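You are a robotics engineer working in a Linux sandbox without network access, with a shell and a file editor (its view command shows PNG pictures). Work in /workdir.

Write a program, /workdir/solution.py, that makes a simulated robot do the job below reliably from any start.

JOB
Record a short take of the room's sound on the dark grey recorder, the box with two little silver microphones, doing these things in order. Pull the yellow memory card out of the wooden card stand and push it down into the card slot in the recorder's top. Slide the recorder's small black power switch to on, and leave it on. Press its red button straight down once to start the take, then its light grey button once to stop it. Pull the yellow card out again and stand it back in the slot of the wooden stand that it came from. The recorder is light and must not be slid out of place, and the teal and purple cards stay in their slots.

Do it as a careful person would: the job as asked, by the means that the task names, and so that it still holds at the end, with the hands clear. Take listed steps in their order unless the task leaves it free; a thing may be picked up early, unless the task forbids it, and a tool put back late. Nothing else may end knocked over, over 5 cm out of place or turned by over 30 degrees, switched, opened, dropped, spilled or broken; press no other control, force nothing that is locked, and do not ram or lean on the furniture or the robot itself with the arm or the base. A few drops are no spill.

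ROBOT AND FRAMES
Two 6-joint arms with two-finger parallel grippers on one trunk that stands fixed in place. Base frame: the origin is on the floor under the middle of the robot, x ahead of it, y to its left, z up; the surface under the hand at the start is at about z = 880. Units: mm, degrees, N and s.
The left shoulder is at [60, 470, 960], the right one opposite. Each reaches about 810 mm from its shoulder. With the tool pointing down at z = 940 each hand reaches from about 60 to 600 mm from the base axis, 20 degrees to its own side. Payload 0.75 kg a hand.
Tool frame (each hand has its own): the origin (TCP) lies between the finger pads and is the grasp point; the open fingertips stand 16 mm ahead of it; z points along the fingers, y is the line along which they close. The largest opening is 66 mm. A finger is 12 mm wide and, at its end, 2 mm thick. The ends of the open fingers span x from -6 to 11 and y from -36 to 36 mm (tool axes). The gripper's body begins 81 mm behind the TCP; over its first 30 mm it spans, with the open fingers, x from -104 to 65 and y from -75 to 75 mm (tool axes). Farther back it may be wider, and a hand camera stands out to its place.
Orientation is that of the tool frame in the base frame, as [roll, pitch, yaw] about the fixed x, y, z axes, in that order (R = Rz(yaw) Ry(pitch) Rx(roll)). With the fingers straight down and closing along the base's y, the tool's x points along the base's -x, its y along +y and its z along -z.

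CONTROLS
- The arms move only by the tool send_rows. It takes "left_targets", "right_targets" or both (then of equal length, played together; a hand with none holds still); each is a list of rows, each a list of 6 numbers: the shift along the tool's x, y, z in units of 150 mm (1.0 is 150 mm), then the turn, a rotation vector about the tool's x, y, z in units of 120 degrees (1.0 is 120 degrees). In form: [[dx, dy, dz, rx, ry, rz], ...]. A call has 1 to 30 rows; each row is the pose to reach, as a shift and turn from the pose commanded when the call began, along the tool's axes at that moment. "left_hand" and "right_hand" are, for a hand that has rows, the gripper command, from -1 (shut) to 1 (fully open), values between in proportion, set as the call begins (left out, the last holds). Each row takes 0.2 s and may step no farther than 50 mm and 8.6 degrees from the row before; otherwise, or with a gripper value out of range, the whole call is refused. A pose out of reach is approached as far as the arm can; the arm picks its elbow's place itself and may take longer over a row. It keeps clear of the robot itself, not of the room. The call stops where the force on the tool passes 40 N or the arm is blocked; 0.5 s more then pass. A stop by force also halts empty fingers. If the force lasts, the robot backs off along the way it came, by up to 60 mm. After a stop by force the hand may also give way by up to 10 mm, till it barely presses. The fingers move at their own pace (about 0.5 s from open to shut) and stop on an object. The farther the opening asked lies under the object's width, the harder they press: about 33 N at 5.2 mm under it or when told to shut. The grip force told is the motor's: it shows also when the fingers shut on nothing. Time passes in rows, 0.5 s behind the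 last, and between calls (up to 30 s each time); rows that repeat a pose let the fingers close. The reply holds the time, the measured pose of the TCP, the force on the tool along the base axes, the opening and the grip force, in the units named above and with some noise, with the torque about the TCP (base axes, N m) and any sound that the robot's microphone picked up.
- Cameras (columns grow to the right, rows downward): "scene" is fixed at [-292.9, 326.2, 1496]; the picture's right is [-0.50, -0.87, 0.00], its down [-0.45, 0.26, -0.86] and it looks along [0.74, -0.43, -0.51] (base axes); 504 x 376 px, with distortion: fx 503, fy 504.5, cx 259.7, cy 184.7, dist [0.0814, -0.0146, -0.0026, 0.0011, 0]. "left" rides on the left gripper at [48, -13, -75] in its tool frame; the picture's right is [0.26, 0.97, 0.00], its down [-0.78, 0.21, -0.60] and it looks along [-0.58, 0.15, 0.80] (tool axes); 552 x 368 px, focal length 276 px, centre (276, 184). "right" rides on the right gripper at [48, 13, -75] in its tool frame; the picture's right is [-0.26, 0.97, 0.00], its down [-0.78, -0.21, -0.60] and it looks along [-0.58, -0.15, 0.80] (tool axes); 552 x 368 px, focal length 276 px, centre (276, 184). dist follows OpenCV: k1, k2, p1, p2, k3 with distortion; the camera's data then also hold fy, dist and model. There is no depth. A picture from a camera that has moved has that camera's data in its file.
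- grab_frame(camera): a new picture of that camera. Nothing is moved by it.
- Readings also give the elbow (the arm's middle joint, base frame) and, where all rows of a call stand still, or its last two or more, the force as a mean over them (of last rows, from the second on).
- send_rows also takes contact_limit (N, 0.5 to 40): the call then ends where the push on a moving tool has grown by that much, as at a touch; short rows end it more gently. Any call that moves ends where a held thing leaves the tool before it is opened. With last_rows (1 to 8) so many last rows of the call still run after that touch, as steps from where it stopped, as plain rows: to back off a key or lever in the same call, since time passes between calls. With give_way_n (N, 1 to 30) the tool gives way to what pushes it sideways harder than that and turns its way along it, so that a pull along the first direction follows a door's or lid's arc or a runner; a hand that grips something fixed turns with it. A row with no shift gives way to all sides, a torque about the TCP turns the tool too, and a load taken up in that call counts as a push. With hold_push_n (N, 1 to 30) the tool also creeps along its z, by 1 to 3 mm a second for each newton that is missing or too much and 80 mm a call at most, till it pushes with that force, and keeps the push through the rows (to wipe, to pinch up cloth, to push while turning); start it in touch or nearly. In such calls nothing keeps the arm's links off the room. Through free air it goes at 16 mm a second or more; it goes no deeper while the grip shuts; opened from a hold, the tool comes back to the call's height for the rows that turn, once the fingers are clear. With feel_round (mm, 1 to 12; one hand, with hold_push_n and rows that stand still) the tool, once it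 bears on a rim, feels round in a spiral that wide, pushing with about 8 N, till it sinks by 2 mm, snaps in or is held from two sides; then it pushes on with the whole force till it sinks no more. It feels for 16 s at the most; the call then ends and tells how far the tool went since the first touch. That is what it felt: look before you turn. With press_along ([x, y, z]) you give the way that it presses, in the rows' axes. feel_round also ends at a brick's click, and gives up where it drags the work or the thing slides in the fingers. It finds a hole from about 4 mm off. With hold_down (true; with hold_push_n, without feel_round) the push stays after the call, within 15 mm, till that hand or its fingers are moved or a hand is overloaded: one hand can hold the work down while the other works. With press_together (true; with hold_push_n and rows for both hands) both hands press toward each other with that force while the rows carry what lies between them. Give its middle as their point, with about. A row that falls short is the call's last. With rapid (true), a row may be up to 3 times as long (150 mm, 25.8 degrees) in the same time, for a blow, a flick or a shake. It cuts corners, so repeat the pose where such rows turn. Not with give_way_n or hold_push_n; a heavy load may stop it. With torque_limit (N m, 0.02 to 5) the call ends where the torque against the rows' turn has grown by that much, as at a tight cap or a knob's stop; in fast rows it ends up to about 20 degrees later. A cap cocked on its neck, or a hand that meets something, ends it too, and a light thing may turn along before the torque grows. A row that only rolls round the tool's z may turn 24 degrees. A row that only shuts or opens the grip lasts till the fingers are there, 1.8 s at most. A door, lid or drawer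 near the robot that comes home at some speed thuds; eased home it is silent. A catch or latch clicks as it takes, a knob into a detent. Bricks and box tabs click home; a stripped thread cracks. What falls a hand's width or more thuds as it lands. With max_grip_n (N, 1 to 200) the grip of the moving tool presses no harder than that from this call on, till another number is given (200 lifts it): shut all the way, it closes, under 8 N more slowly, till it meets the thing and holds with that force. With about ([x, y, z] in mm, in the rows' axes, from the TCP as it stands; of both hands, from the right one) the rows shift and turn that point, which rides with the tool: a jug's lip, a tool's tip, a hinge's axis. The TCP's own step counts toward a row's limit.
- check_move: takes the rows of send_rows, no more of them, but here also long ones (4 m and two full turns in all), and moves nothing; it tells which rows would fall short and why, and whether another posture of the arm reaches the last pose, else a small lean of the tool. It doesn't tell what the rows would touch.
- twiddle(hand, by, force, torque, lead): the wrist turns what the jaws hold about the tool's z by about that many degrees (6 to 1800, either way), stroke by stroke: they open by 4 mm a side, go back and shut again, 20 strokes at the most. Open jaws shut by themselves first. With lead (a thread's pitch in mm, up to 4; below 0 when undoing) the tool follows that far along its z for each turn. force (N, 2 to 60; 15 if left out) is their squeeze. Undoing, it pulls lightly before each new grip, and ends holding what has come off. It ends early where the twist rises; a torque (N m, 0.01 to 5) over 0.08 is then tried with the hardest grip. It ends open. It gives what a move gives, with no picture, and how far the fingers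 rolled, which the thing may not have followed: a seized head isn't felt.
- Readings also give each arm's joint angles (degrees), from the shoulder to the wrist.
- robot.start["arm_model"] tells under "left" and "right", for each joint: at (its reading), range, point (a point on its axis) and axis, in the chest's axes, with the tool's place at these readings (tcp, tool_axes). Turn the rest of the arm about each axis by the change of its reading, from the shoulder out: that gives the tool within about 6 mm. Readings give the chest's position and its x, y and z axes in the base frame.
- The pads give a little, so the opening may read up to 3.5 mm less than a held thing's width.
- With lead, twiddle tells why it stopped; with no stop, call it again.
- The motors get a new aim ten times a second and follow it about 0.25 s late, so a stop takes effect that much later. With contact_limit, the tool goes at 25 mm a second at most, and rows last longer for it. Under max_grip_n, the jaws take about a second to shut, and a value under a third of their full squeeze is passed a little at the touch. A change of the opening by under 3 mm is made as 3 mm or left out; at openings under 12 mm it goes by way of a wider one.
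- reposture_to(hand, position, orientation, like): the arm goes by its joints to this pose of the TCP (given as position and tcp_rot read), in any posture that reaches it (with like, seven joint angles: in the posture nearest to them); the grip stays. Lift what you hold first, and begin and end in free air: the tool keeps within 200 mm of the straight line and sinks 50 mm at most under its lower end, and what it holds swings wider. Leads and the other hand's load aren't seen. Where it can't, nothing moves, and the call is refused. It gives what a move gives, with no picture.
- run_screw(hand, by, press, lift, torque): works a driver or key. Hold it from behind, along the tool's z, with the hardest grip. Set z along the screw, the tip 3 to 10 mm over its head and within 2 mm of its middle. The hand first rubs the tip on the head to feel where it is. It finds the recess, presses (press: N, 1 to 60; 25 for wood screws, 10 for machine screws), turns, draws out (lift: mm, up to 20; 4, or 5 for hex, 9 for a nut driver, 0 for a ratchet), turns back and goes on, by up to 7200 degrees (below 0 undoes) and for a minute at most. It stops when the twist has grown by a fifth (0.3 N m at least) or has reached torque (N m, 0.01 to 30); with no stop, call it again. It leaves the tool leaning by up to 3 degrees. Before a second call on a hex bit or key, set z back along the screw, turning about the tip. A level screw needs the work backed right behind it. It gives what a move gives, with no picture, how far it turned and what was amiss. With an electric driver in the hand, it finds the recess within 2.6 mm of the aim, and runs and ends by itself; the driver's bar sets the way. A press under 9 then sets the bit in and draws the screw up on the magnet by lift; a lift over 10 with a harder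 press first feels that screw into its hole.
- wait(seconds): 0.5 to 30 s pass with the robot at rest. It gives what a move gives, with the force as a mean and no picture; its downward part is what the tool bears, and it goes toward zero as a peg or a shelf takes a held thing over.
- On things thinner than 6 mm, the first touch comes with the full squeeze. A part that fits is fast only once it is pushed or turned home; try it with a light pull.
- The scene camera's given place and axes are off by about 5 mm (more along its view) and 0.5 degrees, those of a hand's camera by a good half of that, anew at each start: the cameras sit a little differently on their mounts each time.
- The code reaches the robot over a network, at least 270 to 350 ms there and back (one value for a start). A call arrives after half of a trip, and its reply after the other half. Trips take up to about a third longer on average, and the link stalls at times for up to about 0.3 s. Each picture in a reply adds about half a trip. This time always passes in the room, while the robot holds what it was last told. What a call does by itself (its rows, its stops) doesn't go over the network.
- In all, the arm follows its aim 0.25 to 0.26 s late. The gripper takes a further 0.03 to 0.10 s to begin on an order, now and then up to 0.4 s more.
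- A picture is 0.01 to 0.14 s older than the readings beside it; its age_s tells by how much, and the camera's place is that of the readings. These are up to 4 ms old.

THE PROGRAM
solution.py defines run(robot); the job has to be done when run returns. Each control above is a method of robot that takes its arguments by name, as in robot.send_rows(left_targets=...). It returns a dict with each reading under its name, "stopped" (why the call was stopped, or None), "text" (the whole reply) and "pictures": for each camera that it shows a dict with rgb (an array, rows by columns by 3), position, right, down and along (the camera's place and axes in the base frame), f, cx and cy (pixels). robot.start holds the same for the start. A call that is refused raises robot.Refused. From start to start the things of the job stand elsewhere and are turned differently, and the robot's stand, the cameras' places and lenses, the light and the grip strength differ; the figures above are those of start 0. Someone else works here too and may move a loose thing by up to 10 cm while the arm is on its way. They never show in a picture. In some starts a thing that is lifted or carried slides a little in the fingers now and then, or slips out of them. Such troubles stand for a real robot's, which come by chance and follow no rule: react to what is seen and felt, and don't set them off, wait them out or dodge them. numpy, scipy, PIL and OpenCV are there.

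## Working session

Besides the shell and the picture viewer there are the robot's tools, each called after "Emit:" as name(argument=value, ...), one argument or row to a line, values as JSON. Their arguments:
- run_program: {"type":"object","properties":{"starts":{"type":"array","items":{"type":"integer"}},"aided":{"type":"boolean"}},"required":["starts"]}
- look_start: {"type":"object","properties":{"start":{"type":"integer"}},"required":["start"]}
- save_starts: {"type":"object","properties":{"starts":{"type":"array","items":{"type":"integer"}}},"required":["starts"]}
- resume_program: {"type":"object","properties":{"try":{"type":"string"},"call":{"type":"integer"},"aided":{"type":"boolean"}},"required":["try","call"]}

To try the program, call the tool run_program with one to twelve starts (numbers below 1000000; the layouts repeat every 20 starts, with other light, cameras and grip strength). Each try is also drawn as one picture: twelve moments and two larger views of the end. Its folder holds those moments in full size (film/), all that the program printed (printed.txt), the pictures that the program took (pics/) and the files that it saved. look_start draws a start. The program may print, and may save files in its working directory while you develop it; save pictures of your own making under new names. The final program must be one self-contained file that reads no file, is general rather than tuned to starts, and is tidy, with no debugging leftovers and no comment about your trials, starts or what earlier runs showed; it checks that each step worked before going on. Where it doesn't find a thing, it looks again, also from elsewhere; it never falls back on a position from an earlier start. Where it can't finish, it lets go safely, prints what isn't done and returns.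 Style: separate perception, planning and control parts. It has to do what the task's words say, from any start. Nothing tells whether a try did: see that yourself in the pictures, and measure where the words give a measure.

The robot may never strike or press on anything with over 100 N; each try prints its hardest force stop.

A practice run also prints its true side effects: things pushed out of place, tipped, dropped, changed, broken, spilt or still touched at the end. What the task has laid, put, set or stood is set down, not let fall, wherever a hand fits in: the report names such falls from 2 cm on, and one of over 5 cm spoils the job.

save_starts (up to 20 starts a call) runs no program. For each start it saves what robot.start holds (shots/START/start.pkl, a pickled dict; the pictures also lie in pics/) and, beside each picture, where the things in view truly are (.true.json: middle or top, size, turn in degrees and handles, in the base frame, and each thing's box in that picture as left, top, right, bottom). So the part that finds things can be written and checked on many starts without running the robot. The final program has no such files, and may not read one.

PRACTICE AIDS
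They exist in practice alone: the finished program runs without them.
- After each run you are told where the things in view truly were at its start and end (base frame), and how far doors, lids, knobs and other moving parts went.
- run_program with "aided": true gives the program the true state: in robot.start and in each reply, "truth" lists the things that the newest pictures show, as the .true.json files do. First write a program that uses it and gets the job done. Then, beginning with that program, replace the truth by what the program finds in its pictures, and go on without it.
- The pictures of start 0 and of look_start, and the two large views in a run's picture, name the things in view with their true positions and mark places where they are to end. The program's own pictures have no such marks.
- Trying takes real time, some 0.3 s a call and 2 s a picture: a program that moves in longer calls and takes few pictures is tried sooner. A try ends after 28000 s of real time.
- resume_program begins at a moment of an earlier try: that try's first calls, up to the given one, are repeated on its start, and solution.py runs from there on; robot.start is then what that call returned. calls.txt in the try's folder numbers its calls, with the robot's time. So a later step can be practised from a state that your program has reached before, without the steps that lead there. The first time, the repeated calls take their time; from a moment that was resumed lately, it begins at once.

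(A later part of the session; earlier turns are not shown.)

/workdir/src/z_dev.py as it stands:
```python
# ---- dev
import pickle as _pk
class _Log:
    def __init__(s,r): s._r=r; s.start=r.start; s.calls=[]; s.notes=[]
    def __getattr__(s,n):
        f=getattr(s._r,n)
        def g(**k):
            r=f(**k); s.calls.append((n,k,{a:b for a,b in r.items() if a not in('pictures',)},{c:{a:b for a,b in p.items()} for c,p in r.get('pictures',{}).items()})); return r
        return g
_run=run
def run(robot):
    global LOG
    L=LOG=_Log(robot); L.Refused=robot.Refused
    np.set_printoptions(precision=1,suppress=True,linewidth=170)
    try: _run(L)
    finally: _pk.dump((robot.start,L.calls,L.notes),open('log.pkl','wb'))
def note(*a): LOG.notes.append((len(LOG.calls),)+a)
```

```bash
cd /workdir; ls -la . src tools runs; cat tools/build.sh; cat src/a_head.py src/b_see.py
```

```text
.:
total 68
drwxr-xr-x  9 agent agent  4096 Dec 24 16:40 .
drwxr-xr-x 22 root  root   4096 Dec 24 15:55 ..
drwxr-xr-x  2 agent agent  4096 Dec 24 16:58 __pycache__
drwxr-xr-x  2 agent agent  4096 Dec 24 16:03 pics
drwxr-xr-x 14 agent agent  4096 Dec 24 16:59 runs
drwxr-xr-x 62 agent agent  4096 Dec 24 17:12 shots
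-rw-r--r--  1 agent agent 28151 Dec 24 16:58 solution.py
drwxr-xr-x  2 agent agent  4096 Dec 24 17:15 src
drwxr-xr-x  3 agent agent  4096 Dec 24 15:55 start0
drwxr-xr-x  2 agent agent  4096 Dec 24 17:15 tools

runs:
total 56
drwxr-xr-x 14 agent agent 4096 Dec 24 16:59 .
drwxr-xr-x  9 agent agent 4096 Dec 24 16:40 ..
drwxr-xr-x  4 agent agent 4096 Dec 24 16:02 002_start0
drwxr-xr-x  4 agent agent 4096 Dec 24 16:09 003_start0
drwxr-xr-x  4 agent agent 4096 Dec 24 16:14 004_start0
drwxr-xr-x  4 agent agent 4096 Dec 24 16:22 005_start2
drwxr-xr-x  4 agent agent 4096 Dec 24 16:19 005_start7
drwxr-xr-x  4 agent agent 4096 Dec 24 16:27 006_start7
drwxr-xr-x  4 agent agent 4096 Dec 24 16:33 007_start7
drwxr-xr-x  4 agent agent 4096 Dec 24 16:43 008_start0
drwxr-xr-x  4 agent agent 4096 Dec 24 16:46 009_start0
drwxr-xr-x  4 agent agent 4096 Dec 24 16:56 010_start0
drwxr-xr-x  4 agent agent 4096 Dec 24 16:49 010_start7
drwxr-xr-x  4 agent agent 4096 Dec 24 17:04 011_start0

src:
total 48
drwxr-xr-x 2 agent agent 4096 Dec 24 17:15 .
drwxr-xr-x 9 agent agent 4096 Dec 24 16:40 ..
-rw-r--r-- 1 agent agent 2176 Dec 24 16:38 a_head.py
-rw-r--r-- 1 agent agent 9574 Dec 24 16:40 b_see.py
-rw-r--r-- 1 agent agent 3619 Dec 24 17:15 b_spot.py
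-rw-r--r-- 1 agent agent 5104 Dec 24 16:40 c_track.py
-rw-r--r-- 1 agent agent 2945 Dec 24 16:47 e_plan.py
-rw-r--r-- 1 agent agent 3728 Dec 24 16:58 f_arm.py
-rw-r--r-- 1 agent agent  676 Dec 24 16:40 z_dev.py

tools:
total 132
drwxr-xr-x 2 agent agent 4096 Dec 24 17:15 .
drwxr-xr-x 9 agent agent 4096 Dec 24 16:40 ..
-rwxr-xr-x 1 agent agent  280 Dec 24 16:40 build.sh
-rw-r--r-- 1 agent agent 3608 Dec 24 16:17 calib_fing.py
-rw-r--r-- 1 agent agent 4728 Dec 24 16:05 calib_rec.py
-rw-r--r-- 1 agent agent  947 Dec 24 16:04 common.py
-rw-r--r-- 1 agent agent 1429 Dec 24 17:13 dv.py
-rw-r--r-- 1 agent agent 2768 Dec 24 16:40 exp1.py
-rw-r--r-- 1 agent agent 1103 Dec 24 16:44 exp2.py
-rw-r--r-- 1 agent agent 1998 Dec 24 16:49 exp3.py
-rw-r--r-- 1 agent agent 3948 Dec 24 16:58 exp4.py
-rw-r--r-- 1 agent agent 4214 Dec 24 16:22 exp_arm.py
-rw-r--r-- 1 agent agent 1209 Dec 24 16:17 fing.pkl
-rw-r--r-- 1 agent agent  554 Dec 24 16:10 fit0.py
-rw-r--r-- 1 agent agent  987 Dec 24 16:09 kin.py
-rw-r--r-- 1 agent agent  487 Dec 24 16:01 mounts.py
-rw-r--r-- 1 agent agent  606 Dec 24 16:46 p2.py
-rw-r--r-- 1 agent agent  991 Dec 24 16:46 p3.py
-rw-r--r-- 1 agent agent 1247 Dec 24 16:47 p4.py
-rw-r--r-- 1 agent agent  625 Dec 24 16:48 p5.py
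-rw-r--r-- 1 agent agent  438 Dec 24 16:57 p6.py
-rw-r--r-- 1 agent agent 1100 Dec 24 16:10 plot.py
-rw-r--r-- 1 agent agent 1456 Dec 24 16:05 poses002.pkl
-rw-r--r-- 1 agent agent 1099 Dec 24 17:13 sc.py
-rw-r--r-- 1 agent agent 1178 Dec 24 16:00 sheet.py
-rw-r--r-- 1 agent agent  943 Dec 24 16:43 show.py
-rw-r--r-- 1 agent agent  734 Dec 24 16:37 stiff.py
-rw-r--r-- 1 agent agent 1013 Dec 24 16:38 t2.py
-rw-r--r-- 1 agent agent  500 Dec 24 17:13 t3.py
-rw-r--r-- 1 agent agent  955 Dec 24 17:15 t4.py
-rw-r--r-- 1 agent agent 1155 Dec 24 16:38 t_fing.py
#!/bin/bash
# build.sh final | dev | exp FILE
cd /workdir
case $1 in
 final) cat src/[a-y]_*.py > solution.py;;
 dev) cat src/[a-y]_*.py src/z_*.py > solution.py;;
 exp) cat src/[a-y]_*.py $2 src/z_dev.py > solution.py;;
esac
python -m py_compile solution.py && wc -l solution.py
"""Record a short take on the field recorder, with the left arm and its hand camera.

Units are mm and degrees. Each thing has a frame of its own: the origin in the middle of its top,
x towards its back, y to its left, z up.
"""
import itertools

import cv2
import numpy as np
from scipy.ndimage import gaussian_filter1d, map_coordinates
from scipy.spatial.transform import Rotation

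# ---------------------------------------------------------------------------- the things' shapes

TABLE_Z = 880.0
RECORDER_HEIGHT = 38.0
RECORDER_SLOT = np.array([25.0, -55.0, 0.0])
RED_BUTTON = np.array([-28.0, 55.0, 3.0])
GREY_BUTTON = np.array([-28.0, 10.0, 3.0])
BUTTON_SIZE = (18.0, 26.0)
SWITCH_OFF = np.array([-34.0, -60.0, 9.0])
SWITCH_TRAVEL = 12.0
STAND_SIZE = (45.0, 135.0, 18.0)
STAND_SLOTS = [np.array([0.0, y, 0.0]) for y in (45.0, 0.0, -45.0)]
SLOT_SIZE = (4.0, 26.0)
SLOT_DEPTH = 12.0
CARD_THICKNESS, CARD_WIDTH, CARD_HEIGHT = 2.0, 24.0, 32.0

FULL_OPENING = 66.0
FINGERTIP_Z = 16.0
FINGERTIP_X = (-1.86, 7.93)
UP = np.array([0.0, 0.0, 1.0])


class Failure(Exception):
    """A step can't be finished."""


# ---------------------------------------------------------------------------- geometry

def turn(vector):
    """The rotation matrix of a rotation vector."""
    return Rotation.from_rotvec(np.asarray(vector, float), degrees=True).as_matrix()


def turn_vector(rotation):
    return Rotation.from_matrix(rotation).as_rotvec(degrees=True)


def frame(rotation, position):
    pose = np.eye(4)
    pose[:3, :3], pose[:3, 3] = rotation, position
    return pose


def upright_frame(place):
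    """The pose of something that stands at place = (x, y, z, yaw)."""
    return frame(turn(UP * place[3]), place[:3])


def apply(pose, points):
    return np.asarray(points, float) @ pose[:3, :3].T + pose[:3, 3]


def nearest_rotation(columns):
    u, _, vt = np.linalg.svd(np.transpose(columns))
    return u @ vt


def unit(vectors):
    return vectors / np.linalg.norm(vectors, axis=-1, keepdims=True)


def tool_reading(reply):
    rotation = Rotation.from_euler("xyz", reply["left_tcp_rot"], degrees=True).as_matrix()
    return frame(rotation, reply["left_position"])


# ---------------------------------------------------------------------------- perception: pictures

GREY, RED, WOOD = range(3)
RIDGE, DARK_INSIDE, BRIGHT_INSIDE = 0, 1, -1


class Picture:
    """One camera picture with its lens and its pose as read."""

    def __init__(self, data):
        self.rgb = np.asarray(data["rgb"], np.float32)
        self.height, self.width = self.rgb.shape[:2]
        self.pose = frame(nearest_rotation([data["right"], data["down"], data["along"]]), data["position"])
        self.focal = np.array([data["f"], data.get("fy", data["f"])])
        self.centre = np.array([data["cx"], data["cy"]]) - 0.5
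        self.distortion = data.get("dist")
        self.clear = np.ones((self.height, self.width), np.uint8)
        self.channels = [self.rgb.mean(2), self.rgb[..., 0], self.rgb[..., 0] - self.rgb[..., 2]]

    def project(self, pose, points):
        """Array coordinates (column, row) of points, seen by this lens from a pose."""
        local = (np.asarray(points, float) - pose[:3, 3]) @ pose[:3, :3]
        plane = np.clip(local[..., :2] / np.maximum(local[..., 2:], 1.0), -20.0, 20.0)
        if self.distortion is not None:
            k1, k2, p1, p2, k3 = self.distortion
            x, y = plane[..., :1], plane[..., 1:]
            r2 = np.minimum(x * x + y * y, 1.2)
            skew = np.concatenate([2 * p1 * x * y + p2 * (r2 + 2 * x * x), p1 * (r2 + 2 * y * y) + 2 * p2 * x * y], -1)
            plane = plane * (1 + r2 * (k1 + r2 * (k2 + r2 * k3))) + skew
        return plane * self.focal + self.centre

    def hide(self, pose, corners, margin=4):
        """Marks what a convex body in front of the camera covers."""
        hull = cv2.convexHull(np.round(self.project(pose, corners)).astype(np.int32))
        cv2.fillConvexPoly(self.clear, hull, 0)
        cv2.polylines(self.clear, [hull], True, 0, 2 * margin + 1)

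    def shows(self, pixels):
        column, row = np.round(pixels[..., 0]).astype(int), np.round(pixels[..., 1]).astype(int)
        inside = (column > 3) & (column < self.width - 4) & (row > 3) & (row < self.height - 4)
        return inside & (self.clear[row * inside, column * inside] > 0)

    def sample(self, channel, pixels):
        return map_coordinates(self.channels[channel], [pixels[..., 1], pixels[..., 0]], order=1, mode="nearest")


class Edges:
    """Points along a thing's edges, each with its direction, outward side, polarity and channel."""

    def __init__(self):
        self.points, self.along, self.outward = np.zeros((3, 0, 3))
        self.polarity, self.channel = np.zeros((2, 0), int)

    def add_line(self, start, end, outward, polarity, channel=GREY, inset=1.5, spacing=2.5):
        start, end = np.asarray(start, float), np.asarray(end, float)
        length = np.linalg.norm(end - start)
        count = max(2, int(length / spacing))
        along = np.tile((end - start) / length, (count, 1))
        self.points = np.vstack([self.points, start + along * np.linspace(inset, length - inset, count)[:, None]])
        self.along = np.vstack([self.along, along])
        self.outward = np.vstack([self.outward, np.tile(outward, (count, 1))])
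        self.polarity = np.append(self.polarity, [polarity] * count)
        self.channel = np.append(self.channel, [channel] * count)

    def add_rectangle(self, centre, size, polarity, **options):
        for start, end, outward in rectangle_sides(centre, size):
            self.add_line(start, end, outward, polarity, **options)


def rectangle_sides(centre, size):
    """Start, end and outward direction of each side of a level rectangle."""
    half = np.array([size[0], size[1], 0.0]) / 2
    for outward in np.array([[1.0, 0, 0], [0, 1, 0], [-1, 0, 0], [0, -1, 0]]):
        middle, run = centre + outward * half, np.cross(UP, outward) * half
        yield middle - run, middle + run, outward


class EdgeSearch:
    """How much a picture looks like an edge, at steps across each edge point of a model."""

    STEP = 0.25

    def __init__(self, picture, pose, edges, reach):
        self.pixels = picture.project(pose, edges.points)
        tangent = unit(picture.project(pose, edges.points + 0.1 * edges.along) - self.pixels + 1e-9)
        outward = picture.project(pose, edges.points + 0.1 * edges.outward) - self.pixels
        self.normal = tangent[:, ::-1] * [1, -1]
        self.normal *= np.where((self.normal * outward).sum(1) < 0, -1, 1)[:, None]
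        steps = np.arange(-reach - 3, reach + 3.01, self.STEP)
        across = self.pixels[:, None] + self.normal[:, None] * steps[:, None]
        patch = across[:, :, None] + tangent[:, None, None] * np.arange(-2, 3)[:, None]
        profile = np.zeros(across.shape[:2])
        for channel in set(edges.channel):
            profile[edges.channel == channel] = picture.sample(channel, patch[edges.channel == channel]).mean(2)
        step = gaussian_filter1d(profile, 2.5, axis=1, order=1) * 4 * edges.polarity[:, None]
        ridge = gaussian_filter1d(profile, 3.2, axis=1, order=2) * -16
        strength = np.where((edges.polarity == RIDGE)[:, None], ridge, step) * picture.shows(across)
        self.offsets, self.strength = steps[12:-12], strength[:, 12:-12]
        self.visible = picture.shows(self.pixels)

    def peaks(self, least=2.0):
        """The edge pixel of each point, and whether there is one."""
        rows = np.arange(len(self.pixels))
        best = self.strength.argmax(1)
        index = np.clip(best, 1, len(self.offsets) - 2)
        before, peak, after = (self.strength[rows, index + k] for k in (-1, 0, 1))
        fraction = 0.5 * (before - after) / (before - 2 * peak + after - 1e-9)
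        found = (best == index) & (peak > least) & (np.minimum(before, after) > 0) & self.visible
        offset = self.offsets[index] + self.STEP * np.clip(fraction, -1, 1)
        return self.pixels + self.normal * offset[:, None], found


def fit_edges(picture, edges, camera_pose_of, prior, covariance, reaches, start=None, least=2.0):
    """Adjusts parameters till a model's edges lie on a picture's.

    camera_pose_of gives the camera's pose in the model's frame for some parameters. Returns the
    parameters, the information that the picture adds, and how many points fit and are in view.
    """
    state = np.array(prior if start is None else start, float)
    prior_weight = np.linalg.inv(covariance)
    for reach in reaches:
        search = EdgeSearch(picture, camera_pose_of(state), edges, reach)
        pixels, found = search.peaks(least)

        def misfit(x):
            return ((picture.project(camera_pose_of(x), edges.points) - pixels) * search.normal).sum(1)[found]

        slope = np.stack([(misfit(state + 0.01 * e) - misfit(state)) / 0.01 for e in np.eye(len(state))], 1)
        for width in (reach / 2, reach / 4, reach / 6, reach / 6):
            error = misfit(state)
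            weighted = slope.T / (1 + (error / width) ** 2)
            information = weighted @ slope
            state -= np.linalg.solve(information + prior_weight, weighted @ error + prior_weight @ (state - prior))
    return state, information, int((np.abs(misfit(state)) < 0.8).sum()), int(search.visible.sum())


# ---------------------------------------------------------------------------- perception: models

def recorder_edges():
    edges = Edges()
    edges.add_rectangle(np.zeros(3), (83.0, 140.0), RIDGE, inset=4.0)
    edges.add_rectangle(np.array([20.0, 25.0, 0.0]), (28.0, 94.0), DARK_INSIDE)
    edges.add_rectangle(RECORDER_SLOT, (3.85, 25.85), DARK_INSIDE, inset=1.2, spacing=1.5)
    edges.add_rectangle(GREY_BUTTON, BUTTON_SIZE, BRIGHT_INSIDE, inset=2.0)
    edges.add_rectangle(RED_BUTTON, BUTTON_SIZE, BRIGHT_INSIDE, channel=RED, inset=2.0)
    return edges


def stand_edges(eye, empty_slot, rounding=2.0):
    """The stand's outline as seen from a point of its frame, and the rim of an empty slot."""
    edges = Edges()
    for start, end, outward in rectangle_sides(np.zeros(3), np.subtract(STAND_SIZE[:2], 2 * rounding)):
        side_in_view = (eye - start) @ outward > rounding
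        axis = -UP * (STAND_SIZE[2] - rounding if side_in_view else rounding)
        sight = unit(np.cross(end - start, eye - start - axis))
        shift = axis + rounding * sight * np.sign(sight @ outward)
        edges.add_line(start + shift, end + shift, outward, BRIGHT_INSIDE, channel=WOOD, inset=4.0)
    if empty_slot is not None:
        edges.add_rectangle(empty_slot, SLOT_SIZE, DARK_INSIDE, inset=1.2, spacing=1.5)
    return edges


def finger_edges(opening):
    """The outline of both fingers in the tool frame."""
    edges = Edges()
    rear, front = FINGERTIP_X
    for side in (-1, 1):
        def at(x, outside, z):
            return [x, side * (opening / 2 + outside), z]

        edges.add_line(at(front, 2.27, 16), at(15.4, 17.5, -20), [1, 0, 0], DARK_INSIDE, inset=2.0, spacing=2.0)
        edges.add_line(at(rear, 0, 16), at(front, 0, 16), [0, -side, 0], DARK_INSIDE, inset=2.0, spacing=1.8)
        edges.add_line(at(rear, 0, 16), at(-14.9, 3.7, -20), [0, -side, 0], DARK_INSIDE, inset=2.0, spacing=2.0)
    return edges


def finger_bodies(opening):
    """The corners of convex bodies that enclose the fingers, in the tool frame."""
    sections = [(16, FINGERTIP_X, (0, 2.3)), (-29, (-18.2, 17.3), (0, 21.3)), (-36, (-21, 21), (0, 29)),
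                (-50, (-26, 24), (0, 32)), (-70, (-33, 22), (0, 27))]
    for side, pair in itertools.product((-1, 1), zip(sections, sections[1:])):
        yield [[x, side * (opening / 2 + y), z] for z, xs, ys in pair for x in xs for y in ys]
```

```bash
cd /workdir; cat src/b_spot.py src/c_track.py
```

```text
# ---------------------------------------------------------------------------- perception: colours

def ramp(values, low, high):
    return np.clip((values - low) / (high - low), 0.0, 1.0)


def colour_maps(picture):
    """How much each pixel looks red, wooden, yellow, dark or light grey, from 0 to 1."""
    rgb = cv2.GaussianBlur(picture.rgb, (0, 0), 0.6) + 5.0
    grey = rgb.mean(2)
    low, high = np.percentile(grey[picture.clear > 0], [60, 95])
    neutral = (picture.clear > 0) & (grey >= low) & (grey <= high) & (np.ptp(rgb, axis=2) < 0.35 * grey)
    rgb /= np.median(rgb[neutral], axis=0) if neutral.sum() > 200 else high
    warm, sunny = np.log(rgb[..., 0] / rgb[..., 1]), np.log(rgb[..., 1] / rgb[..., 2])
    body = cv2.medianBlur((np.clip(rgb.mean(2), 0, 2) * 127).astype(np.uint8), 3) / 127.0
    dark = ramp(body, 0.62, 0.45) * ramp(np.hypot(warm, sunny), 0.5, 0.3)
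    return {
        "red": ramp(warm, 0.3, 0.55) * ramp(sunny, 0.4, 0.25),
        "wood": ramp(sunny, 0.17, 0.3) * ramp(warm, 0.02, 0.1) * ramp(warm, 0.7, 0.5),
        "yellow": ramp(sunny - 1.5 * warm, 0.35, 0.6) * ramp(warm, -0.3, -0.15),
        "dark": dark,
        "light": ramp(body, 0.42, 0.62) * ramp(np.hypot(warm, sunny), 0.35, 0.2),
    }


def patch(centre, size, hole=(0.0, 0.0)):
    """A test for lying in a level rectangle, but not in a smaller one about the same centre."""
    def contains(x, y):
        dx, dy = 2 * np.abs(x - centre[0]), 2 * np.abs(y - centre[1])
        return (dx < size[0]) & (dy < size[1]) & ~((dx < hole[0]) & (dy < hole[1]))
    return contains


RECORDER_LOOKS = [("red", 3, patch(RED_BUTTON, (14, 22))), ("dark", 2, patch(RED_BUTTON, (42, 52), (26, 34))),
                  ("light", 2, patch(GREY_BUTTON, (14, 22))), ("dark", 1, patch(GREY_BUTTON, (42, 52), (26, 34))),
                  ("dark", 2, patch((0, -48), (96, 60)))]
STAND_LOOKS = [("wood", 3, patch((0, 0), (40, 130))), ("wood", -1, patch((0, 0), (80, 110), (56, 110))),
               ("wood", -1, patch((0, 0), (40, 170), (40, 146)))]


def spot(picture, pose, looks, height, centre, radius, yaws, cell=3.0):
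    """Where on a level plane a pattern of colours shows best: (score up to 1, (x, y, z, yaw))."""
    maps = colour_maps(picture)
    span = np.arange(-radius - 90, radius + 91, cell)
    x, y = np.meshgrid(span + centre[0], span + centre[1], indexing="ij")
    pixels = picture.project(pose, np.stack([x, y, np.full_like(x, height)], -1)).astype(np.float32)
    shown = picture.shows(pixels)
    plane = {name: (2 * cv2.remap(maps[name].astype(np.float32), pixels, None, cv2.INTER_LINEAR) - 1) * shown
             for name in {look[0] for look in looks}}
    allowed = np.hypot(x - centre[0], y - centre[1]) <= radius
    near = np.meshgrid(*[np.arange(-32, 33) * cell] * 2, indexing="ij")
    best = (-1.0, None)
    for yaw in yaws:
        cos, sin = np.cos(np.radians(yaw)), np.sin(np.radians(yaw))
        kernels = dict.fromkeys(plane, 0.0)
        for name, weight, contains in looks:
            inside = contains(cos * near[0] + sin * near[1], cos * near[1] - sin * near[0])
            kernels[name] = kernels[name] + weight * inside / inside.sum()
        score = sum(cv2.filter2D(plane[name], -1, kernel, borderType=cv2.BORDER_CONSTANT) for name, kernel in kernels.items())
        score = np.where(allowed, cv2.GaussianBlur(score, (0, 0), 0.7), -np.inf) / sum(abs(look[1]) for look in looks)
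        index = np.unravel_index(score.argmax(), score.shape)
        if score[index] > best[0]:
            best = (float(score[index]), np.array([x[index], y[index], height, yaw]))
    return best


# ---------------------------------------------------------------------------- perception: tracking

class Thing:
    """A tracked thing: where its (x, y, z, yaw) lies in the tracker's state, and its height."""

    def __init__(self, name, first, height):
        self.name, self.part, self.top = name, slice(first, first + 4), TABLE_Z + height
        self.indices = np.r_[0:3, first:first + 4]


RECORDER = Thing("recorder", 3, RECORDER_HEIGHT)
STAND = Thing("card stand", 7, STAND_SIZE[2])


class Tracker:
    """Keeps the things' places relative to the hand, from the hand camera's pictures.

    The TCP's position is taken as read. Its true orientation is the read one, turned by a small
    rotation that is estimated together with the places, in one Kalman filter.
    """

    def __init__(self, start):
        self.last_reading = tool_reading(start)
        self.given_mount = np.linalg.inv(self.last_reading) @ Picture(start["pictures"]["left"]).pose
        self.mount, self.mount_quality, self.backdrop = self.given_mount, 0.0, None
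        self.state = np.zeros(11)
        self.covariance = np.diag(np.r_[4.0, 4.0, 4.0, np.full(8, 50.0)] ** 2)
        self.empty_slot = None

    def true_pose(self, reading, error=None):
        return frame(turn(self.state[:3] if error is None else error) @ reading[:3, :3], reading[:3, 3])

    def reading_for(self, pose):
        return self.true_pose(pose, -self.state[:3])

    def pose(self, thing):
        return upright_frame(self.state[thing.part])

    def calibrate(self, data):
        """Finds the camera's true place on the hand from the outline of the open fingers."""
        if self.mount_quality > 0.92:
            return
        self.backdrop = data["rgb"] if self.backdrop is None else np.maximum(self.backdrop, data["rgb"])
        picture, edges = Picture({**data, "rgb": self.backdrop}), finger_edges(FULL_OPENING)

        def mount_of(x):
            return frame(turn(x[3:]) @ self.given_mount[:3, :3], self.given_mount[:3, 3] + x[:3])

        spread = np.diag([20, 20, 20, 0.4, 0.4, 0.4]) ** 2
        starts = itertools.product((-5, 0, 5), (-2, 2), (-6, 0, 6), [0], [0], [0])
        fits = [fit_edges(picture, edges, mount_of, np.zeros(6), spread, (12, 6, 3, 2), s, least=6.0) for s in starts]
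        offset, _, fitting, seen = max(fits, key=lambda fit: fit[2])
        if fitting / seen > self.mount_quality:
            self.mount, self.mount_quality = mount_of(offset), fitting / seen

    def take(self, data, reading, opening):
        """Prepares a new hand picture, and lets the estimates age with the way travelled."""
        if opening > FULL_OPENING - 0.5:
            self.calibrate(data)
        picture = Picture(data)
        picture.reading = reading
        for body in finger_bodies(opening):
            picture.hide(self.mount, body)
        step = np.linalg.inv(self.last_reading) @ reading
        way = np.linalg.norm(step[:3, 3]) + 3 * np.linalg.norm(turn_vector(step[:3, :3]))
        drift = [0.5 + 0.012 * way] * 3 + [0.2]
        self.covariance += np.diag(np.r_[[0.1 + 0.003 * way] * 3, drift, drift] ** 2)
        self.last_reading = reading
        return picture

    def camera_pose(self, picture):
        return self.true_pose(picture.reading) @ self.mount

    def doubt(self, thing, shift, yaw):
        """Allows for a thing having been nudged."""
        self.covariance[thing.part, thing.part] += np.diag([shift, shift, 0.3, yaw]) ** 2

    def place(self, thing, place):
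        """Starts afresh from a rough place."""
        self.state[thing.part] = place
        self.covariance[thing.part, :] = self.covariance[:, thing.part] = 0.0
        self.covariance[thing.part, thing.part] = np.diag([25.0, 25.0, 6.0, 10.0]) ** 2

    def edges(self, thing, picture):
        if thing is RECORDER:
            return recorder_edges()
        eye = apply(np.linalg.inv(self.pose(STAND)), self.camera_pose(picture)[:3, 3])
        return stand_edges(eye, self.empty_slot)

    def refine(self, thing, picture, reaches=(8, 5, 3, 2)):
        """Fits a thing near its expected place; tells whether it was there."""
        def camera_pose_of(x):
            return np.linalg.inv(upright_frame(x[3:])) @ self.true_pose(picture.reading, x[:3]) @ self.mount

        block = np.ix_(thing.indices, thing.indices)
        prior, covariance, edges = self.state[thing.indices], self.covariance[block], self.edges(thing, picture)
        for shift in [(0, 0), (3, 0), (-3, 0), (0, 3), (0, -3)]:
            start = prior + np.r_[0, 0, 0, shift, 0, 0]
            fitted, information, fitting, seen = fit_edges(picture, edges, camera_pose_of, prior, covariance, reaches, start)
            self.quality = (fitting, seen)
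            if fitting >= 30 and fitting >= 0.6 * seen:
                self.state += self.covariance[:, thing.indices] @ np.linalg.solve(covariance, fitted - prior)
                weight = np.linalg.inv(self.covariance)
                weight[block] += information
                self.covariance = np.linalg.inv(weight)
                return True
        return False
```

```bash
cd /workdir; cat src/e_plan.py src/f_arm.py src/z_dev.py tools/exp4.py
```

```text
# ---------------------------------------------------------------------------- planning

class ArmModel:
    """The left arm's kinematics. Of the seven joint readings, six belong to moving joints."""

    MOVING = [0, 1, 3, 4, 5, 6]

    def __init__(self, start):
        model = start["arm_model"]["left"]
        chest = frame(nearest_rotation(start["chest axes"]), start["chest position"])
        self.zero = np.array(model["at"])[self.MOVING]
        self.limits = np.array(model["range"])[self.MOVING].T
        self.pivots = apply(chest, model["point"])[self.MOVING]
        self.axes = unit(np.array(model["axis"])[self.MOVING]) @ chest[:3, :3].T
        self.tool = chest @ frame(nearest_rotation(model["tool_axes"]), model["tcp"])

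    def forward(self, joints, point=(0.0, 0.0, 0.0)):
        """The tool's pose, and the Jacobian (mm and degrees per degree) of a point of the tool."""
        carried, axes, pivots = np.eye(4), [], []
        for axis, pivot, rotation in zip(self.axes, self.pivots, turn(self.axes * (joints - self.zero)[:, None])):
            axes.append(carried[:3, :3] @ axis)
            pivots.append(apply(carried, pivot))
            carried = carried @ frame(rotation, pivot - rotation @ pivot)
        pose = carried @ self.tool
        return pose, np.vstack([np.radians(np.cross(axes, apply(pose, point) - pivots)).T, np.transpose(axes)])

    def solve(self, target, joints):
        """The joint angles for a pose, found from nearby ones; None if it is out of reach."""
        joints = np.array(joints, float)
        for _ in range(60):
            pose, jacobian = self.forward(joints)
            error = np.r_[target[:3, 3] - pose[:3, 3], turn_vector(target[:3, :3] @ pose[:3, :3].T)]
            if np.abs(error).max() < 1e-3:
                return joints if np.all((joints > self.limits[0] + 2) & (joints < self.limits[1] - 2)) else None
            step = np.linalg.lstsq(jacobian, error, rcond=None)[0]
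            joints += step * min(1.0, 10.0 / np.abs(step).max())
        return None


def hand_over(point, lean, tool_point):
    """The tool's pose in a thing's frame, with a point of the tool at a point of the thing.

    The fingers close along the thing's x and point down, leaning by `lean` so that the wrist is
    on the thing's left; the camera is on the other side of the fingers.
    """
    rotation = np.array([[0.0, -1, 0], [-1, 0, 0], [0, 0, -1]]) @ turn([0, lean, 0])
    return frame(rotation, point - rotation @ tool_point)


def straight_path(start, end, step, turn_step=5.0):
    """Poses along the straight way from one pose to another, without the first."""
    shift, rotation = end[:3, 3] - start[:3, 3], turn_vector(end[:3, :3] @ start[:3, :3].T)
    count = int(max(np.linalg.norm(shift) / step, np.linalg.norm(rotation) / turn_step)) + 1
    return [frame(turn(rotation * k) @ start[:3, :3], start[:3, 3] + shift * k) for k in np.arange(1, count + 1) / count]


# ---------------------------------------------------------------------------- control

WAIST, SHOULDER, ELBOW, FOREARM, WRIST, ROLL = range(6)


class Arm:
    """Drives the left arm so that its readings, not its commands, arrive.

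    A joint only follows once its aim leads it by the friction's worth (`PLAY`) beyond the sag
    under its load (`offset`). The aim is kept in joint angles, and both are added to it.
    """

    PLAY = np.array([0.12, 1.05, 0.3, 0.08, 0.1, 0.08])

    def __init__(self, robot):
        self.robot, self.model = robot, ArmModel(robot.start)
        self.read(robot.start)
        self.aim, self.offset, self.waist_direction = self.joints.copy(), np.zeros(6), 1

    def read(self, reply):
        self.reply, self.reading, self.opening = reply, tool_reading(reply), reply["left_opening"]
        told = np.array(reply["left_joint angles"])[ArmModel.MOVING]
        exact = self.model.solve(self.reading, told)
        self.joints = told if exact is None else exact

    def send(self, aims, **options):
        """Plays a list of joint aims."""
        for first in range(0, len(aims), 30):
            back = np.linalg.inv(self.model.forward(self.aim)[0])
            steps = [back @ self.model.forward(aim)[0] for aim in aims[first:first + 30]]
            rows = [[*(step[:3, 3] / 150.0), *(turn_vector(step[:3, :3]) / 120.0)] for step in steps]
            self.read(self.robot.send_rows(left_targets=np.array(rows).tolist(), **options))
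            self.aim = np.array(aims[first:first + 30][-1])
            if self.reply["stopped"]:
                self.aim = self.joints + self.offset
                return False
        return True

    def learn_offset(self, before, direction):
        moved = np.abs(self.joints - before) > 0.15
        sliding = moved & (np.abs(direction) > 0.9)
        slack = self.aim - self.joints - self.offset
        self.offset += slack - np.where(sliding, np.sign(direction) * self.PLAY, np.clip(slack, -1.2 * self.PLAY, 1.2 * self.PLAY))

    def move(self, reading, step=20.0, **options):
        """Goes straight through free air till the tool reads about so."""
        before, joints, aims = self.joints, self.joints, []
        direction = np.clip((self.aim - self.joints - self.offset) / self.PLAY, -1, 1)
        for pose in straight_path(self.reading, reading, step):
            following = self.model.solve(pose, joints)
            if following is None:
                raise Failure("a pose is out of the arm's reach")
            direction = np.clip(direction + (following - joints) / 0.04, -1, 1)
            if not aims:
                aims.append(joints + self.offset + 0.9 * direction * self.PLAY)
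            joints = following
            aims.append(joints + self.offset + direction * self.PLAY)
        if not self.send(aims, **options):
            raise Failure(f"the arm was stopped ({self.reply['stopped']})")
        self.learn_offset(before, direction)
        self.waist_direction = 1 if direction[WAIST] > 0 else -1

    def shift(self, shift):
        """Shifts the aim a little without turning it, and takes up the waist's play if that reverses."""
        jacobian = self.model.forward(self.joints)[1]
        swing = jacobian[:3, WAIST]
        waist = np.linalg.solve(jacobian, [*shift, 0, 0, 0])[WAIST]
        if waist * self.waist_direction * np.linalg.norm(swing) < -0.15:
            self.waist_direction *= -1
            shift = shift + swing * self.waist_direction * 1.5 * self.PLAY[WAIST]
        self.send([self.aim + np.linalg.solve(jacobian, [*shift, 0, 0, 0])])

    def grip(self, opening, rows=2, **options):
        self.send([self.aim] * rows, left_hand=2 * opening / FULL_OPENING - 1, **options)


# ---- dev
import pickle as _pk
class _Log:
    def __init__(s,r): s._r=r; s.start=r.start; s.calls=[]; s.notes=[]
    def __getattr__(s,n):
        f=getattr(s._r,n)
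        def g(**k):
            r=f(**k); s.calls.append((n,k,{a:b for a,b in r.items() if a not in('pictures',)},{c:{a:b for a,b in p.items()} for c,p in r.get('pictures',{}).items()})); return r
        return g
_run=run
def run(robot):
    global LOG
    L=LOG=_Log(robot); L.Refused=robot.Refused
    np.set_printoptions(precision=1,suppress=True,linewidth=170)
    try: _run(L)
    finally: _pk.dump((robot.start,L.calls,L.notes),open('log.pkl','wb'))
def note(*a): LOG.notes.append((len(LOG.calls),)+a)
TIP=np.array([3.0,0,16]);CORNER=np.array([-1.5,0,16])
def run(robot):
    A=Arm(robot);K=Tracker(robot.start);T={t['name']:t for t in robot.start['truth']}
    K.take(robot.start['pictures']['left'],A.reading,66)
    K.place(RECORDER,[*(np.array(T["recorder's card slot"]['top'])[:2]-[25,-55]),918,0])
    K.place(STAND,[*(np.array(T["memory card"]['centre'])[:2]-[0,45]),898,0])
    L=[35 if T["memory card"]['centre'][0]>500 else 25]
    def go(th,p,tp=TIP,**k): A.move(K.reading_for(K.pose(th)@hand_over(np.array(p,float),L[0],tp)),**k)
    def where(th,tp=TIP): return apply(np.linalg.inv(K.pose(th))@K.true_pose(A.reading),tp)
    def look(*ths):
        P=K.take(robot.grab_frame(camera='left')['pictures']['left'],A.reading,A.opening)
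        for th in ths:
            a=where(th);ok=K.refine(th,P)
            if not ok: print(len(LOG.calls),th.name[:4],ok,K.quality)
        note('look',K.state.copy(),K.mount.copy(),A.reading.copy(),A.opening)
    def tr(n): return [t.get('now',t.get('centre')) for t in A.reply.get('truth',[]) if t['name']==n][:1]
    def lower(th,p,tp,over=6,watch=None,dz=1.2):
        p=np.array(p,float);lead=0
        for i in range(45):
            e=p-where(th,tp);z=where(th,tp)[2]
            if e[2]>-.6 and np.abs(e[:2]).max()<.6: break
            d=np.array([.7*e[0],.7*e[1],np.clip(e[2],-dz,0)]);A.shift(K.pose(th)[:3,:3]@d)
            lead=max(0,lead-d[2]+(where(th,tp)[2]-z)) if (e[2]>-16 and over) else 0
            note('low',where(th,tp)-p,A.reply['left_wrist_force'],A.aim-A.joints)
            if watch: print('  ',where(th,tp)-p,A.reply['left_wrist_force'][2],'%.1f'%lead,tr(watch),[k for k in A.reply if k not in KEYS])
            if over and lead>over: break
        print(len(LOG.calls),'lowered',i,where(th,tp)-p,'%.1f'%lead)
    KEYS=set(robot.start)|{'left_mean force','right_mean force','taken',"left joints allow a turn about the tool's z of"}
    def pick(th,slot):
        go(th,slot+[0,2,55]);look(th);go(th,slot+[0,2,28],left_hand=-0.3);look(th);lower(th,slot+[0,2,8],TIP,0);look(th)
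        card=np.linalg.inv(K.true_pose(A.reading))@K.pose(th)@frame(np.eye(3),slot+[0,0,20]);note('card',card)
        A.grip(0,4,max_grip_n=200);look(th);go(th,where(th)+[0,0,22],step=4);look(th);K.doubt(th,2,1)
        foot=apply(card,[0,0,-32]);foot[1]=0;return foot
    def put(th,slot,foot):
        go(th,slot+[0,0,22],foot);look(th);go(th,slot+[0,0,12],foot,step=5);look(th);lower(th,slot+[0,0,3],foot,0);look(th)
        lower(th,slot+[0,0,-20],foot,9);look(th);A.shift(np.array([0,0,9.]));A.grip(24,3);go(th,where(th)+[0,0,35],step=6);look(th)
    go(RECORDER,[-40,20,80]);look(RECORDER);go(RECORDER,[0,-10,60]);look(RECORDER)
    go(STAND,[-60,45,65]);look(STAND)
    foot=pick(STAND,STAND_SLOTS[0]);go(STAND,[-45,45,45],foot);look(STAND);put(RECORDER,RECORDER_SLOT,foot)
    lean=L[0];L[0]=max(10,lean-10)
    on=SWITCH_OFF+[12.3,0,0]
    go(RECORDER,on+[0,0,35]);A.grip(44);look(RECORDER);go(RECORDER,on+[0,0,12],step=5);look(RECORDER);lower(RECORDER,on+[0,0,-4],TIP,0);look(RECORDER)
    for w in (30,22,16,9):
        A.grip(w,4,max_grip_n=8);look(RECORDER);print(w,A.opening,A.reply['left_gripper_force'],tr('recorder power switch'),where(RECORDER),K.state[3:7],[(k,A.reply[k]) for k in A.reply if k not in KEYS and k!='truth'])
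    A.grip(30,3,max_grip_n=200);go(RECORDER,on+[0,0,30],step=6);A.grip(66)
    for b,n in ((RED_BUTTON,"recorder's red button"),(GREY_BUTTON,"recorder's grey button")):
        go(RECORDER,b+[10,20,45],CORNER);look(RECORDER);go(RECORDER,b+[0,0,10],CORNER,step=8,left_hand=-1);look(RECORDER)
        lower(RECORDER,b+[0,0,-12],CORNER,10,n,1.5);look(RECORDER)
        go(RECORDER,b+[0,0,20],CORNER,step=6);A.grip(66)
    go(RECORDER,[0,20,55]);look(RECORDER);L[0]=lean
    foot=pick(RECORDER,RECORDER_SLOT);go(STAND,[-45,45,45],foot);look(STAND);K.empty_slot=STAND_SLOTS[0];put(STAND,STAND_SLOTS[0],foot)
    go(STAND,[-60,45,65],left_hand=1);look(STAND)
```

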